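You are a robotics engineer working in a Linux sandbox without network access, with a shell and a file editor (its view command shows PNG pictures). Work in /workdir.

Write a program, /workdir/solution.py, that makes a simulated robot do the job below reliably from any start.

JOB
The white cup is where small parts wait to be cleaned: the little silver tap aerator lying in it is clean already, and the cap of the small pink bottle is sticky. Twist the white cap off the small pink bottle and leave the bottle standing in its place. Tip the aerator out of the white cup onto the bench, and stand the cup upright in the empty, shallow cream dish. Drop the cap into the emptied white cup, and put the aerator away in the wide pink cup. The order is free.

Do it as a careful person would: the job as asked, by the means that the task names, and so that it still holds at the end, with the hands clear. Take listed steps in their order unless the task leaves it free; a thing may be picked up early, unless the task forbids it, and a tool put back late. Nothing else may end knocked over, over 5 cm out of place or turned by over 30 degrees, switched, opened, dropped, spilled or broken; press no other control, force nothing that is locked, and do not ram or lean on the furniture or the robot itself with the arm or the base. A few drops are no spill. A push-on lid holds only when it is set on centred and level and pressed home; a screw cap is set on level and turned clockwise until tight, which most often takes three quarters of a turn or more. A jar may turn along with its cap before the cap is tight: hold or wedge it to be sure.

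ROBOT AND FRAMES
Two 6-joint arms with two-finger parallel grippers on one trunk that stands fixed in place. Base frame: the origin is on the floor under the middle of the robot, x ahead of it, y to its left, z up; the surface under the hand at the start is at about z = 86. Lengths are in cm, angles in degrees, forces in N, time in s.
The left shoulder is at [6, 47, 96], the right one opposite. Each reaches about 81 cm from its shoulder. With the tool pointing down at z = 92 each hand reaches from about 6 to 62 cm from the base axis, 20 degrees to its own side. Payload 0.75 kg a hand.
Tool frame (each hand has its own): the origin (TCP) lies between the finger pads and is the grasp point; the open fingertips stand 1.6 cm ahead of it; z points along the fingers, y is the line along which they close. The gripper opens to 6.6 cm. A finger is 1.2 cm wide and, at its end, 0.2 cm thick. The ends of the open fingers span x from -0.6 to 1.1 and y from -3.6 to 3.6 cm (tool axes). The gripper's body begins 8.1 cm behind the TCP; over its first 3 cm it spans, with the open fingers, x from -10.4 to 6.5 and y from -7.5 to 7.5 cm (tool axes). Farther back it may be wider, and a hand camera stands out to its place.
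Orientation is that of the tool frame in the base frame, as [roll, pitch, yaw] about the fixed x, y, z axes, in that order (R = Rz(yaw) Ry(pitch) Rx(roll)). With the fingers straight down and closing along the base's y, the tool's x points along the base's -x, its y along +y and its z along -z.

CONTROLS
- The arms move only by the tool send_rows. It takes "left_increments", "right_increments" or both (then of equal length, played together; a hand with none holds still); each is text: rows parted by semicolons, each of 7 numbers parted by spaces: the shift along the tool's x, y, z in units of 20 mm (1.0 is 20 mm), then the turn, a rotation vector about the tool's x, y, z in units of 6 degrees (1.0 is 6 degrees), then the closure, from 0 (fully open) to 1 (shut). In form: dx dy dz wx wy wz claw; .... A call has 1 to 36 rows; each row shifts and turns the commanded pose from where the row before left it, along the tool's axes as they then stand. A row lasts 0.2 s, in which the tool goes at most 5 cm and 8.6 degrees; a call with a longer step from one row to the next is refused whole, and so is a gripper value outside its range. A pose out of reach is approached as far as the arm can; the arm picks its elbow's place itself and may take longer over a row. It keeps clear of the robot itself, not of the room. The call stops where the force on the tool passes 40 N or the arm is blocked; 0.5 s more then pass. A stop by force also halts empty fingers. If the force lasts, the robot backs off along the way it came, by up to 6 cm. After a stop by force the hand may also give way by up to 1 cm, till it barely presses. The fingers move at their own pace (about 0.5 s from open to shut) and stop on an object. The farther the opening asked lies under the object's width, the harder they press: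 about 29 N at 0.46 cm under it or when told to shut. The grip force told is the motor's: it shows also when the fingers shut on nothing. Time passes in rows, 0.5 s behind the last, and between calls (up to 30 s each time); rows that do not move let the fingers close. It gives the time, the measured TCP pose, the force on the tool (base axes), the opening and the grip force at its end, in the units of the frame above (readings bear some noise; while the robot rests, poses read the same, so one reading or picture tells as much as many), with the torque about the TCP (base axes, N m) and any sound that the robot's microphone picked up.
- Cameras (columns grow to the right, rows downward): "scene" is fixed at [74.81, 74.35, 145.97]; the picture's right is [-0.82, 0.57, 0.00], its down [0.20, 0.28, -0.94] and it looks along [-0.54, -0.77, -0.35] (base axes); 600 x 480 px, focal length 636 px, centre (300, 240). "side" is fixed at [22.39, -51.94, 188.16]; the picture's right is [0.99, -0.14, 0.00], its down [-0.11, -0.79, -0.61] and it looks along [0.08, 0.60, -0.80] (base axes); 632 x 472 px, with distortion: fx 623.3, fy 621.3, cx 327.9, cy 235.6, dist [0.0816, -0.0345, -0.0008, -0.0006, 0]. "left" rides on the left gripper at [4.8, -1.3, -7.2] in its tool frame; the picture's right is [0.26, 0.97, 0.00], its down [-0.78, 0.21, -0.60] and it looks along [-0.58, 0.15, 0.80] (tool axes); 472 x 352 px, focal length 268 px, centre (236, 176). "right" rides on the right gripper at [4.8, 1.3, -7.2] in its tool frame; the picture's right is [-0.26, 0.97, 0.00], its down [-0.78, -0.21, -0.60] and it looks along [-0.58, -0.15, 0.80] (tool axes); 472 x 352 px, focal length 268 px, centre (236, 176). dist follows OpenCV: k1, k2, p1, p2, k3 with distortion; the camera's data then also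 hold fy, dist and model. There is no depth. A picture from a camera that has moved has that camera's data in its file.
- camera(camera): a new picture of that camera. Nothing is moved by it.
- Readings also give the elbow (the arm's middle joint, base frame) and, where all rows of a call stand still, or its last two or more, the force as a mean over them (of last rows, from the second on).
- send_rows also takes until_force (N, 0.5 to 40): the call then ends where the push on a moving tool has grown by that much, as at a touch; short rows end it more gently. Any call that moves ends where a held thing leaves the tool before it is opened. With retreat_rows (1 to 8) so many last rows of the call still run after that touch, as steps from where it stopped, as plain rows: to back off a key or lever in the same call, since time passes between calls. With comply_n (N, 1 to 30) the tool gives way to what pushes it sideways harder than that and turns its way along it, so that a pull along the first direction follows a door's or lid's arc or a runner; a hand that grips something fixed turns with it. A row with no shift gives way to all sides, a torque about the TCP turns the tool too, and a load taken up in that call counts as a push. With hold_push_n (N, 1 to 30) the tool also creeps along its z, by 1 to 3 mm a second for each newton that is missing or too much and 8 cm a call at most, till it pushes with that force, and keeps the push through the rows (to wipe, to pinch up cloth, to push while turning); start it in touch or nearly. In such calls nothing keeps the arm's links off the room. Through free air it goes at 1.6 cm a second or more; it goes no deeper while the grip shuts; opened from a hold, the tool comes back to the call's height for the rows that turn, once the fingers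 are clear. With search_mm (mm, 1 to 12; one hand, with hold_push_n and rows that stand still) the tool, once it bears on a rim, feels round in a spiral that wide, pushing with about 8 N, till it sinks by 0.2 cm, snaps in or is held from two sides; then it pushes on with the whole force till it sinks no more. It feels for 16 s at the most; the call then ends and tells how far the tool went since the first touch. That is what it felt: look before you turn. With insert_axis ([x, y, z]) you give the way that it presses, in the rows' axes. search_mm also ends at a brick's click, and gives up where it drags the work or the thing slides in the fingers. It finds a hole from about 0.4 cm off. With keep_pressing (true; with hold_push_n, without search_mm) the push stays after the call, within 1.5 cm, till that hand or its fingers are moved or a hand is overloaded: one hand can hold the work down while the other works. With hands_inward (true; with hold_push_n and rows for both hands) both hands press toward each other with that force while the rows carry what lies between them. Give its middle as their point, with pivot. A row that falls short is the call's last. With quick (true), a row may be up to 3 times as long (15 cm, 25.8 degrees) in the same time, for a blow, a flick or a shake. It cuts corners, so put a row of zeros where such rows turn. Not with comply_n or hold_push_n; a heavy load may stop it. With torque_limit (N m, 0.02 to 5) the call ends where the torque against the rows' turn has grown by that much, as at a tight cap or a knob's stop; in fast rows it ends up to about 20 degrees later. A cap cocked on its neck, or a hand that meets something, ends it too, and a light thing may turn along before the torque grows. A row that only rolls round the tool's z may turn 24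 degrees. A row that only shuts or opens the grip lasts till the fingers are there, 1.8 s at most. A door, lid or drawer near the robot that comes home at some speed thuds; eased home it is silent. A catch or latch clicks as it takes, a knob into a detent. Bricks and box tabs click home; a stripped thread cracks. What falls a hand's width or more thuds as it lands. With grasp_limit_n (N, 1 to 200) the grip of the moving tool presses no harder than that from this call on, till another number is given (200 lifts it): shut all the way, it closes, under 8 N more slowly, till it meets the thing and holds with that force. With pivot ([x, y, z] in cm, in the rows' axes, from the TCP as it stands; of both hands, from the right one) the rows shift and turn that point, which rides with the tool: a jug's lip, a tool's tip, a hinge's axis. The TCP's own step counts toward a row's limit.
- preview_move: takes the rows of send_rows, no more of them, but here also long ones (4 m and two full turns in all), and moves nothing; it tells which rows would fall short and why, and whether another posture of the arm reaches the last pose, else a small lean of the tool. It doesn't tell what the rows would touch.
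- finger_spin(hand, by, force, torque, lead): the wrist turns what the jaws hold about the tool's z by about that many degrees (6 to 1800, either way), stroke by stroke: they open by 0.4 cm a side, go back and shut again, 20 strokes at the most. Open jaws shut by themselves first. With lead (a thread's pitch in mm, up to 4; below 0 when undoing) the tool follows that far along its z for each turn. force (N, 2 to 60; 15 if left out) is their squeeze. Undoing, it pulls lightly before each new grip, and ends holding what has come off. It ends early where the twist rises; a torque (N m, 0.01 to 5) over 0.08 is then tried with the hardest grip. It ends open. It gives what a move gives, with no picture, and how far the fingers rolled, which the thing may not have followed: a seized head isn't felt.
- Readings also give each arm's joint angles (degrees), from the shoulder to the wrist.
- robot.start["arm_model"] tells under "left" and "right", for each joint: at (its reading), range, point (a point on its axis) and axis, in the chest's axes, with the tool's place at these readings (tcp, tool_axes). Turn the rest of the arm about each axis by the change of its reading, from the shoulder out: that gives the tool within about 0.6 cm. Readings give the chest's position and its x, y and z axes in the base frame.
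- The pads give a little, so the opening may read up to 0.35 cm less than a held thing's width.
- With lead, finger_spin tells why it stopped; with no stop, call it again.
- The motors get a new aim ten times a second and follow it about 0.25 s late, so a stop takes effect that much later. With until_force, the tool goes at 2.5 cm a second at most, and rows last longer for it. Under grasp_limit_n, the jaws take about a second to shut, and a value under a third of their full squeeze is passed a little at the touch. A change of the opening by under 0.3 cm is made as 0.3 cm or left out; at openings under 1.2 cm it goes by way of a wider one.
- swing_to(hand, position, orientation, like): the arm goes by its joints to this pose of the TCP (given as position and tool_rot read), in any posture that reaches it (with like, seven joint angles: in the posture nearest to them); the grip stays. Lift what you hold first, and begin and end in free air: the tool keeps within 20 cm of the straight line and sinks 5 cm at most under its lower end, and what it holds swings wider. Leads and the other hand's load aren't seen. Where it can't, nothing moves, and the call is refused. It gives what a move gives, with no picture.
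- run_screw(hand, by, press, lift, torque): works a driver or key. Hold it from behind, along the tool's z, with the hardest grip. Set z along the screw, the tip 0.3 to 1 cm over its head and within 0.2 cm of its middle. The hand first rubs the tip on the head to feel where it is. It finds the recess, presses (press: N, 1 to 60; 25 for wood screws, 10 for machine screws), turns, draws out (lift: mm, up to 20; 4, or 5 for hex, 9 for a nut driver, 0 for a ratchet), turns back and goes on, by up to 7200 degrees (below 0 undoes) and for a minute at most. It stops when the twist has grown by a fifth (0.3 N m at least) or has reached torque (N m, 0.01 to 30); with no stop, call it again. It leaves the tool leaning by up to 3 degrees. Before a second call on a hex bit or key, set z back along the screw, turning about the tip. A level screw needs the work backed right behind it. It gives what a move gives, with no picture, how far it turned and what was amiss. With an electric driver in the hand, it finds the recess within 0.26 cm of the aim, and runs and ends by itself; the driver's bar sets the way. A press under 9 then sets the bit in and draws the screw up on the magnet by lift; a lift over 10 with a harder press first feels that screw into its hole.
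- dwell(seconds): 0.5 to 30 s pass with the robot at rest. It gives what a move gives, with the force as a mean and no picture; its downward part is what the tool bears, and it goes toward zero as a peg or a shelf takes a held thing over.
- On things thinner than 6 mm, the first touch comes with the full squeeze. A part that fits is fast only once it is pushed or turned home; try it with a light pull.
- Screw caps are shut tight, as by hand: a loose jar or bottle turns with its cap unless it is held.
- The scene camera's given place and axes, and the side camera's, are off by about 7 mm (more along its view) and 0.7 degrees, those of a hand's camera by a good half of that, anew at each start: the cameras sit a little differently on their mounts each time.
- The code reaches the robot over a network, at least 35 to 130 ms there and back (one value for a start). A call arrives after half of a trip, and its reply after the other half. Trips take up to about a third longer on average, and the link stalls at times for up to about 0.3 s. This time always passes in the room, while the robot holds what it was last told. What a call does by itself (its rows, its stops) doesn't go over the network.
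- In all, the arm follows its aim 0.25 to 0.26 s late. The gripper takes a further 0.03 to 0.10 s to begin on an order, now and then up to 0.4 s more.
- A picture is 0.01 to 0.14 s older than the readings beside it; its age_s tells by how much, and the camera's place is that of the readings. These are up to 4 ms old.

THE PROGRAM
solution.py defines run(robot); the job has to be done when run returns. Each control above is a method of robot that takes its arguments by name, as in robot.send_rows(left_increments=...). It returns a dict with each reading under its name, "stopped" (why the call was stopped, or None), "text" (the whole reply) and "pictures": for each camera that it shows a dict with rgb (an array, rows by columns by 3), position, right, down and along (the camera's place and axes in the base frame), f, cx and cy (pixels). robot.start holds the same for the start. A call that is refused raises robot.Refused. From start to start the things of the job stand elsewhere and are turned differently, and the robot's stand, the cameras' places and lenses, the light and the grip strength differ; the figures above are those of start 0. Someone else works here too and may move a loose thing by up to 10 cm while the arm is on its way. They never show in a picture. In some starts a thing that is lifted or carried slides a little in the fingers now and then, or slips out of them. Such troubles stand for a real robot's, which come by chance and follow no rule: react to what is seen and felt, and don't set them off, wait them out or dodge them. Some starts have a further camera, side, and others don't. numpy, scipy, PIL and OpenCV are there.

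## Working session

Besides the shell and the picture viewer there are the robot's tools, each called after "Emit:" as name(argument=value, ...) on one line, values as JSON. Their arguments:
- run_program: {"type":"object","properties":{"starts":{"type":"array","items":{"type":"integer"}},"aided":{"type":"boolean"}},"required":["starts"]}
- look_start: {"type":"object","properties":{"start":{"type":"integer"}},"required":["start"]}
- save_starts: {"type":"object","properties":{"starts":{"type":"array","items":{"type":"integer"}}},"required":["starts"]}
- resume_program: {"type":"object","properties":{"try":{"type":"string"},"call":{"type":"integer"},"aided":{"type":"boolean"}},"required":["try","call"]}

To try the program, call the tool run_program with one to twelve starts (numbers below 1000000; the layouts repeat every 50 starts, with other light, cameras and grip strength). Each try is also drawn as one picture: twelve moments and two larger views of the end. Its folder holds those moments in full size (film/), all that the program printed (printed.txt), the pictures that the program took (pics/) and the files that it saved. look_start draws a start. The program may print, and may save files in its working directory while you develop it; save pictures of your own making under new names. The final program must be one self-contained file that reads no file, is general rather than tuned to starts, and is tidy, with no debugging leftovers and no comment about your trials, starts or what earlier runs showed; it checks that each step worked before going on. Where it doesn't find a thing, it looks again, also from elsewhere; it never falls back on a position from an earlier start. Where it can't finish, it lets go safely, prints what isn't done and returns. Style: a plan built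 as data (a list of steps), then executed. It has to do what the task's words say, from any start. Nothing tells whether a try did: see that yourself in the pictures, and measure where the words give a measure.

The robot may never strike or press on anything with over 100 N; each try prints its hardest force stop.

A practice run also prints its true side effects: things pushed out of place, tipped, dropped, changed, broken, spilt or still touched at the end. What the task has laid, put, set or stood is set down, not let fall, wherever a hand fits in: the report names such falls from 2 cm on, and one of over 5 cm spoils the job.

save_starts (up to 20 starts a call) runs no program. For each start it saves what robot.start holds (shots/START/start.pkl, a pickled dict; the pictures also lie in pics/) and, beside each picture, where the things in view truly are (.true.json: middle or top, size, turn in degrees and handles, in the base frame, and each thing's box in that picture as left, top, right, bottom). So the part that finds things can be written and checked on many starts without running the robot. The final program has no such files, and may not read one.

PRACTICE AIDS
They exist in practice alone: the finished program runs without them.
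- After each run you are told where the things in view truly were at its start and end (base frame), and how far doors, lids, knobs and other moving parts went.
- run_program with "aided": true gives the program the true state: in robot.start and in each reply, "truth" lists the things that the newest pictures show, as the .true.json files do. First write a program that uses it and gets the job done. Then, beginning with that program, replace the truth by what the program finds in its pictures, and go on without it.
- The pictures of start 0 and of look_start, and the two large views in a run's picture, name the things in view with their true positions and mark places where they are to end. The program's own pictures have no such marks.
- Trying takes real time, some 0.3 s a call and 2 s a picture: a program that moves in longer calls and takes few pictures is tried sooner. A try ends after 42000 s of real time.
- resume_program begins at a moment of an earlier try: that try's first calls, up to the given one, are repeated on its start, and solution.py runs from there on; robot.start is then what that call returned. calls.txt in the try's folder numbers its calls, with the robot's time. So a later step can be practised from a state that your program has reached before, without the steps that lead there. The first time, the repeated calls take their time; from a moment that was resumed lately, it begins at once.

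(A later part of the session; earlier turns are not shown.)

```bash
cd /workdir/dev; ls; ls src; wc -l src/*; cat build.sh; cat show.sh
```

```text
ba.pkl
base0.py
build.sh
common.py
e1.py
e2.py
e3.py
e4.py
e5.py
e6.py
e7.py
e8.py
e9.py
ed.py
fake.py
finger.pkl
finger.py
fric.py
fric2.py
gt.py
gt_ba.py
heights.pkl
hull.pkl
jerr.pkl
jerr.py
jfit.py
kin0.py
lib0.py
list.py
mk.py
off.py
rp.py
show.sh
sol.py
src
t1.py
t10.py
t11.py
t12.py
t13.py
t14.py
t15.py
t16.py
t17.py
t18.py
t19.py
t2.py
t20.py
t21.py
t22.py
t23.py
t24.py
t25.py
t26.py
t27.py
t28.py
t29.py
t3.py
t30.py
t4.py
t5.py
t6.py
t7.py
t8.py
t9.py
tr.py
wrap.py
a_head.py
b_arm.py
c_view.py
d_calib.py
e_things.py
f_bench.py
g_eyes.py
h_scout.py
i_job.py
  146 src/a_head.py
  305 src/b_arm.py
   82 src/c_view.py
  149 src/d_calib.py
  317 src/e_things.py
  162 src/f_bench.py
   68 src/g_eyes.py
  135 src/h_scout.py
  427 src/i_job.py
 1791 total
#!/bin/bash
# build.sh [experiment.py]: dev build with logging wrapper; build.sh final: the clean program
cd /workdir/dev
cat src/*.py > sol.py
if [ "$1" = final ]; then cp sol.py ../solution.py; else cat sol.py $@ wrap.py > ../solution.py; fi
python3 -m py_compile ../solution.py && rm -rf ../__pycache__
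#!/bin/bash
# show.sh RUN: the gist of each start's log
for d in /workdir/runs/$1_start*; do echo "## $(basename $d)"; grep -E 'TROUBLE|!!|Not done|Stopped|Traceback|Error|^\[[0-9]*\] -- .*(False|None)|END|real' $d/out.txt | cut -c1-${2:-220}; done
```

```bash
cd /workdir/dev/src; cat a_head.py b_arm.py
```

```text
"""Uncap the pink bottle, empty the white cup, and put cap, cup and aerator where they belong.

The robot first photographs the bench with both hands.  The bench's veining ties the pictures
together, which calibrates the arms and shows where things stand and where there is room.  Then
the steps of PLAN are worked through; each looks before it acts and is checked afterwards.

Units are cm, degrees, N and s; places are in the base frame.
"""
import contextlib
import copy
import itertools
from collections import namedtuple

import cv2
import numpy as np
from scipy import ndimage, sparse
from scipy.optimize import least_squares
from scipy.spatial import cKDTree
from scipy.spatial.transform import Rotation

BENCH = 86.0
UP = np.array([0.0, 0.0, 1.0])
OPEN = 6.6
FLOOR = 0.4          # the thickness of the cups' and the dish's floors


class Trouble(Exception):
    """Something did not go as intended; the step may be tried again."""


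class Refusal(Trouble):
    """The robot refused a call, and nothing has moved."""


# ----------------------------------------------------------------------------- geometry

Pose = namedtuple("Pose", "p R")


def rot(vector):
    """Rotation matrices from rotation vectors."""
    vector = np.array(vector, float)
    flat = Rotation.from_rotvec(vector.reshape(-1, 3), degrees=True).as_matrix()
    return flat.reshape(vector.shape + (3,))


def rotvec(matrix):
    flat = Rotation.from_matrix(np.reshape(matrix, (-1, 3, 3))).as_rotvec(degrees=True)
    return flat.reshape(np.shape(matrix)[:-1])


def spin(axis, angle):
    """Rotation matrices about the x, y or z axis (0, 1, 2)."""
    c, s = np.cos(np.radians(angle)), np.sin(np.radians(angle))
    i, j = (axis + 1) % 3, (axis + 2) % 3
    R = np.zeros(np.shape(angle) + (3, 3))
    R[..., axis, axis], R[..., i, i], R[..., j, j], R[..., i, j], R[..., j, i] = 1, c, c, -s, s
    return R


def inverse(R):
    return np.swapaxes(R, -1, -2)


def norm(v):
    return np.linalg.norm(v, axis=-1)


def unit(v):
    return v / (norm(v)[..., None] + 1e-12)


def bearing(v):
    return np.degrees(np.arctan2(v[..., 1], v[..., 0]))


def wrapped(angle):
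    return (angle + 180) % 360 - 180


def facing(heading, dip, roll=0):
    """Tool axes: fingers along a heading and dipping below the level, camera underneath."""
    return spin(2, heading) @ spin(1, 90 + np.asarray(dip)) @ spin(2, roll)


def raised(pose, height):
    return Pose(pose.p + UP * height, pose.R)


def moved(pose, offset):
    """The pose shifted along its own axes."""
    return Pose(pose.p + pose.R @ np.array(offset, float), pose.R)


def holding(point, R, part):
    """The tool pose with the given axes that has a part of the tool at a point."""
    return Pose(point - R @ np.array(part, float), R)


def carried(pose, points):
    """Points given in the pose's axes, in the base frame; poses may be stacked."""
    return pose.p[..., None, :] + points @ inverse(pose.R)


def joined(a, b):
    """The pose b, given in the axes of a, in the base frame."""
    return Pose(a.p + (a.R @ b.p[..., None])[..., 0], a.R @ b.R)


def reverse(pose):
    return Pose(-pose.p @ pose.R, pose.R.T)


def pick(poses, index):
    return Pose(poses.p[index], poses.R[index])


def chained(*parts):
    return Pose(*map(np.concatenate, zip(*parts)))


def line(poses, step=1.0, turn=3.0):
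    """Closely spaced poses along the straight legs between the given ones."""
    places, axes = [poses[0].p[None]], [poses[0].R[None]]
    for a, b in zip(poses, poses[1:]):
        w = rotvec(a.R.T @ b.R)
        count = int(max(norm(b.p - a.p) / step, norm(w) / turn)) + 1
        t = np.linspace(0, 1, count + 1)[1:, None]
        places.append(a.p + t * (b.p - a.p))
        axes.append(a.R @ rot(t * w))
    return Pose(np.concatenate(places), np.concatenate(axes))


def lattice(*axes):
    """Every combination of the given values, one to a row."""
    return np.stack(np.meshgrid(*axes, indexing="ij"), -1).reshape(-1, len(axes)).astype(float)


def sample(image, uv):
    """Bilinear look-up at pixel coordinates of any shape."""
    flat = uv.reshape(-1, 2).astype(np.float32) - 0.5
    padded = np.pad(flat, ((0, -len(flat) % 1024), (0, 0))).reshape(-1, 1024, 2)
    values = cv2.remap(image, padded, None, cv2.INTER_LINEAR, borderMode=cv2.BORDER_REPLICATE)
    return values.reshape((-1,) + image.shape[2:])[:len(flat)].reshape(uv.shape[:-1] + image.shape[2:])


# ----------------------------------------------------------------------------- the arms

JOINTS = [0, 1, 3, 4, 5, 6]                                   # of the seven that are read
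FRICTION = np.array([0.09, 0.50, 0.33, 0.17, 0.20, 0.12])     # degrees that a joint trails by
FRICTION_PER_NM = np.array([0, 0.09, 0, 0, 0, 0])
SAG_PER_NM = np.array([0, 0.16, 0.12, 0.2, 0.2, 0])
STRAIGHT = 10.0                                               # a wrist bent less than this is hard to steer

# Balls (x, y, z, radius) in the tool frame; a finger's y counts from half the gap.
FINGER = np.concatenate([np.linspace([*a, 0.1], [*b, 0.1], 7)
                         for edge in [((0, 0.1, 1.5), (-1.4, 0.3, -2.5), (-3.0, 0.6, -7)),
                                      ((0.8, 0.1, 1.5), (1.8, 0.3, -2.5), (2.9, 0.6, -7)),
                                      ((0, 0.3, 1.5), (-1.2, 2.1, -2.5), (-2.6, 3.6, -7)),
                                      ((0.8, 0.3, 1.5), (1.6, 2.1, -2.5), (2.5, 3.6, -7))]
                         for a, b in zip(edge, edge[1:])])
HAND = np.concatenate([lattice([-1.5, 0, 1.5], np.linspace(-6.4, 6.4, 9), [-8.5], [1.2]),     # rail
                       lattice([3.5, 5.3], [-1.4, 1.4], [-8], [1.2]),                         # camera
                       lattice([-4.4, -6.4, -8.4], [-1.2, 1.2], [-12.4], [1.2]),              # spare camera
                       lattice([-8.6, -10.2], [-1.2, 1.2], [-11], [1.2]),
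                       lattice([0], [0], [-12.5, -15, -17.5, -20], [3.4])])                   # wrist


def hand_balls(gap):
    finger = FINGER + [0, gap / 2, 0, 0]
    return np.concatenate([finger, finger * [1, -1, 1, 1], HAND])


class Link:
    """The robot, keeping its latest readings."""

    def __init__(self, robot):
        self.robot, self.start, self.reading = robot, robot.start, robot.start

    def __getattr__(self, control):
        def call(**arguments):
            try:
                reply = getattr(self.robot, control)(**arguments)
            except self.robot.Refused as refusal:
                raise Refusal(f"{control} was refused: {refusal}") from None
            if "left_position" in reply:
                self.reading = reply
            return reply
        return call


class Arm:
    """Kinematics and motion of one arm.  Poses are true ones: calibration is applied inside."""

    def __init__(self, robot, name):
        self.robot, self.name = robot, name
        model = robot.start["arm_model"][name]
        chest = np.array(robot.start["chest position"], float)
        point, at = np.array(model["point"])[JOINTS] + chest, np.array(model["at"])[JOINTS]
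        upper, fore = point[2] - point[1], point[4] - point[2]
        self.shoulder = point[1]
        self.lengths = norm(np.array([upper, fore, np.array(model["tcp"]) + chest - point[4]]))
        self.sense = np.sign(model["axis"][0][2])
        self.rise = bearing(np.array([upper, fore])[:, ::2]) + [at[1], at[1] + at[2]]
        self.limits = np.array(model["range"])[JOINTS].T
        self.error = np.zeros(9)          # six joint offsets and the shift of the arm's foot
        self.mount = None                 # the camera's pose in the tool frame
        self.home = self.q
        self.gap = OPEN                   # the opening that is asked for
        self.held = None                  # what the fingers hold
        self.grip = None                  # its pose in the tool frame
        self.restart()

    # --- kinematics

    def chain(self, q):
        """Nominal elbow, wrist and tool pose at joint angles q (may be stacked)."""
        waist = spin(2, self.sense * q[..., 0])
        upper = waist @ spin(1, q[..., 1] - self.rise[0])
        fore = waist @ spin(1, q[..., 1] + q[..., 2] - self.rise[1])
        R = (fore @ spin(0, self.sense * q[..., 3]) @ spin(1, q[..., 4] + 90)
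             @ spin(2, self.sense * q[..., 5]))
        elbow = self.shoulder + self.lengths[0] * upper[..., 0]
        wrist = elbow + self.lengths[1] * fore[..., 0]
        return elbow, wrist, Pose(wrist + self.lengths[2] * R[..., 2], R)

    def forward(self, q, error=None):
        """The true tool pose at the joint readings q."""
        error = self.error if error is None else error
        pose = self.chain(q + error[:6])[2]
        return Pose(pose.p + error[6:], pose.R)

    def solve(self, pose, flipped):
        """Joint readings that give the true poses, with the wrist bent up (flipped) or down."""
        upper, fore, hand = self.lengths
        d = pose.p - self.error[6:] - hand * pose.R[..., 2] - self.shoulder
        far = np.clip(norm(d), 1, upper + fore)
        flat = np.hypot(d[..., 0], d[..., 1])
        e1 = np.arctan2(d[..., 2], flat) + np.arccos(
            np.clip((upper ** 2 + far ** 2 - fore ** 2) / (2 * upper * far), -1, 1))
        e2 = np.degrees(np.arctan2(d[..., 2] - upper * np.sin(e1), flat - upper * np.cos(e1)))
        M = inverse(spin(2, bearing(d)) @ spin(1, -e2)) @ pose.R @ spin(1, -90)
        s = -1 if flipped else 1
        q1 = self.rise[0] - np.degrees(e1)
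        q = [self.sense * bearing(d), q1, self.rise[1] - e2 - q1,
             self.sense * np.degrees(np.arctan2(s * M[..., 1, 0], -s * M[..., 2, 0])),
             s * np.degrees(np.arccos(np.clip(M[..., 0, 0], -1, 1))),
             self.sense * np.degrees(np.arctan2(s * M[..., 0, 1], s * M[..., 0, 2]))]
        return np.stack(q, -1) - self.error[:6]

    def is_flipped(self, q):
        return q[4] + self.error[4] < 0

    def ease(self, q):
        """Degrees by which a posture keeps off limits, a stretched or folded arm and a straight wrist."""
        bend = q[..., 2] + self.rise[0] - self.rise[1]
        inside = np.minimum(q - self.limits[0], self.limits[1] - q).min(-1)
        return np.min([inside - 3, 0.7 * (bend - 16), 148 - bend, np.abs(q[..., 4]) - STRAIGHT], 0)

    def follow(self, poses, flipped):
        """The joint path through closely spaced poses, or None if the arm can't take it."""
        path = self.solve(poses, flipped)
        smooth = len(path) < 2 or np.abs(np.diff(path, axis=0)).max() < 14
        return path if smooth and self.ease(path).min() > 0 else None

    def body(self, q, gap):
        """The arm and its load as balls: their true centres in each posture, and their radii."""
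        elbow, wrist, tool = self.chain(q + self.error[:6])
        load = carried(self.grip, self.held.surface()) if self.held else np.zeros((0, 3))
        balls = np.concatenate([np.pad(load, ((0, 0), (0, 1))), hand_balls(gap)])
        t = np.linspace(0.1, 1, 10)[:, None]
        links = [a[..., None, :] * (1 - t) + b[..., None, :] * t
                 for a, b in ((wrist, elbow), (elbow, self.shoulder))]
        centres = np.concatenate([carried(tool, balls[:, :3])] + links, -2) + self.error[6:]
        return centres, np.concatenate([balls[:, 3], np.full(20, 3.4)])

    def weight(self, q):
        """Rough torque of gravity about each joint."""
        elbow, wrist, tool = self.chain(q)
        across = spin(2, self.sense * q[..., 0])[..., 1]
        along = unit(wrist - elbow)
        bend_axis = (tool.R @ spin(2, -self.sense * q[..., 5]))[..., 1]
        weights = [(0.5 * (self.shoulder + elbow), 0.078), (0.6 * elbow + 0.4 * wrist, 0.098),
                   (wrist + 8 * tool.R[..., 2], 0.078)]

        def about(point, axis, first):
            return sum((np.cross(c - point, -w * UP) * axis).sum(-1) for c, w in weights[first:])

        none = np.zeros(q.shape[:-1])
        return np.stack([none, about(self.shoulder, across, 0), about(elbow, across, 1),
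                         about(wrist, self.sense * along, 2), about(wrist, bend_axis, 2), none], -1)

    def friction(self, q):
        return FRICTION + FRICTION_PER_NM * np.abs(self.weight(q))

    # --- readings

    @property
    def reading(self):
        return self.robot.reading

    @property
    def q(self):
        return np.array(self.reading[self.name + "_joint angles"], float)[JOINTS]

    @property
    def read_pose(self):
        angles = self.reading[self.name + "_tool_rot"]
        return Pose(np.array(self.reading[self.name + "_position"], float),
                    Rotation.from_euler("xyz", angles, degrees=True).as_matrix())

    @property
    def rounding(self):
        """What the position reading knows beyond the coarser joint readings."""
        return self.read_pose.p - self.chain(self.q)[2].p

    @property
    def pose(self):
        pose = self.forward(self.q)
        return Pose(pose.p + self.rounding, pose.R)

    @property
    def target(self):
        return self.forward(self.aim)

    @property
    def width(self):
        return self.reading[self.name + "_finger_gap"]

    # --- motion

    def restart(self):
        """Take up the command from the readings, as after a stop."""
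        self.command = self.read_pose
        self.aim = self.q
        self.way = np.zeros(6)
        self.trim = np.zeros(6)

    def rest(self, seconds=0.5):
        self.robot.dwell(seconds=seconds)

    def row(self, start, end):
        numbers = [*(start.R.T @ (end.p - start.p) / 2), *(rotvec(start.R.T @ end.R) / 6),
                   1 - self.gap / OPEN]
        return " ".join("%.4f" % n for n in numbers)

    def commands(self, path):
        """Poses to command for a joint path, leading each joint by its friction and sag."""
        ways = []
        for step in np.diff(np.vstack([self.aim, path]), axis=0):
            self.way = np.clip(self.way + step / 0.12, -1, 1)
            ways.append(self.way)
        self.aim = path[-1]
        lead = np.array(ways) * self.friction(path) - SAG_PER_NM * self.weight(path)
        return self.chain(path + lead + self.trim)[2]

    def check(self, reply):
        if reply["stopped"]:
            self.restart()
            raise Trouble(f"the {self.name} arm was stopped: {reply['stopped']}")

    def send(self, rows, **options):
        self.check(self.robot.send_rows(**{self.name + "_increments": "; ".join(rows)}, **options))

    def play(self, path, speed):
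        """Send the rows for a joint path at the given tool speed."""
        path = np.vstack([self.aim, path])
        tool = self.chain(path)[2]
        turn = norm(rotvec(inverse(tool.R[:-1]) @ tool.R[1:]))
        effort = np.max([norm(np.diff(tool.p, axis=0)) / (0.2 * speed), turn / min(6, speed),
                         np.abs(np.diff(path, axis=0)).max(1) / 7], 0)
        clock = np.concatenate([[0], np.cumsum(effort + 1e-6)])
        ticks = np.linspace(0, clock[-1], int(clock[-1]) + 2)[1:]
        poses = self.commands(np.stack([np.interp(ticks, clock, q) for q in path.T], -1))
        poses = line([self.command] + [Pose(*pose) for pose in zip(*poses)], 4.5, 8.2)
        poses = [Pose(*pose) for pose in zip(*poses)]
        rows = [self.row(a, b) for a, b in zip(poses, poses[1:])]
        for part in np.array_split(rows, (len(rows) + 35) // 36):
            self.send(part)
        self.command = poses[-1]

    def swing(self, q):
        """Go to a nearby posture by the joints alone, which also passes a straight wrist."""
        before = self.aim
        pose = pick(self.commands(q[None]), 0)
        try:
            reply = self.robot.swing_to(
                hand=self.name, position=pose.p.tolist(), like=np.insert(q, 2, 0).tolist(),
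                orientation=Rotation.from_matrix(pose.R).as_euler("xyz", degrees=True).tolist())
        except Refusal:
            self.aim = before
            raise
        self.command = pose
        self.check(reply)

    def run(self, path, speed=12.0):
        """Run through a joint path to its end."""
        straight = np.flatnonzero(np.abs(path[:, 4]) < STRAIGHT)
        if len(straight) and straight[-1] + 1 < len(path):
            if straight[0]:
                self.play(path[:straight[0]], speed)
            path = path[straight[-1] + 1:]
            self.swing(path[0])
        self.play(path, speed)
        if norm(self.target.p - self.pose.p) > 2.5:
            self.restart()
            raise Trouble(f"the {self.name} arm did not get where it was sent")

    def travel(self, path):
        """Cross free air.  The closing swing sets the command outright, for rows only add to it and drift."""
        if not self.held and self.gap < OPEN:
            raise Trouble(f"the {self.name} hand has not let go")
        self.run(path, 10 if self.held else 18)
        self.trim *= 0.5
        with contextlib.suppress(Refusal):
            self.swing(path[-1])

    def trace(self, poses, speed=4.0):
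        """Move through closely spaced poses."""
        self.run(self.solve(poses, self.is_flipped(self.aim)), speed)

    def straight(self, goal, speed=4.0):
        self.trace(line([self.target, goal]), speed)

    def settle(self, within=0.15):
        """Work off what is left between the tool and its aim."""
        goal = self.aim
        for _ in range(6):
            if norm(self.forward(goal).p - self.pose.p) < within:
                break
            miss = np.clip(goal - self.q, -1, 1) * (np.abs(goal - self.q) > 0.1)
            turning = miss * self.way < 0                  # such a joint is led timidly, lest it overshoot
            change = np.where(turning, -0.15 * np.sign(miss) * self.friction(goal), 0.7 * miss)
            self.trim = np.clip(self.trim + change, -1.5, 1.5)
            self.way = np.where(miss, np.sign(miss), self.way)
            self.run(goal[None])
            self.rest()
        self.relax()

    def relax(self):
        """Stop leading the joints, which would else creep on."""
        self.way = np.zeros(6)
        self.run(self.aim[None])

    def set_gap(self, gap, **options):
        """Open or shut the fingers where the hand is; returns the opening that they came to."""
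        self.gap = gap
        self.send([self.row(self.command, self.command)], **options)
        return self.width
```

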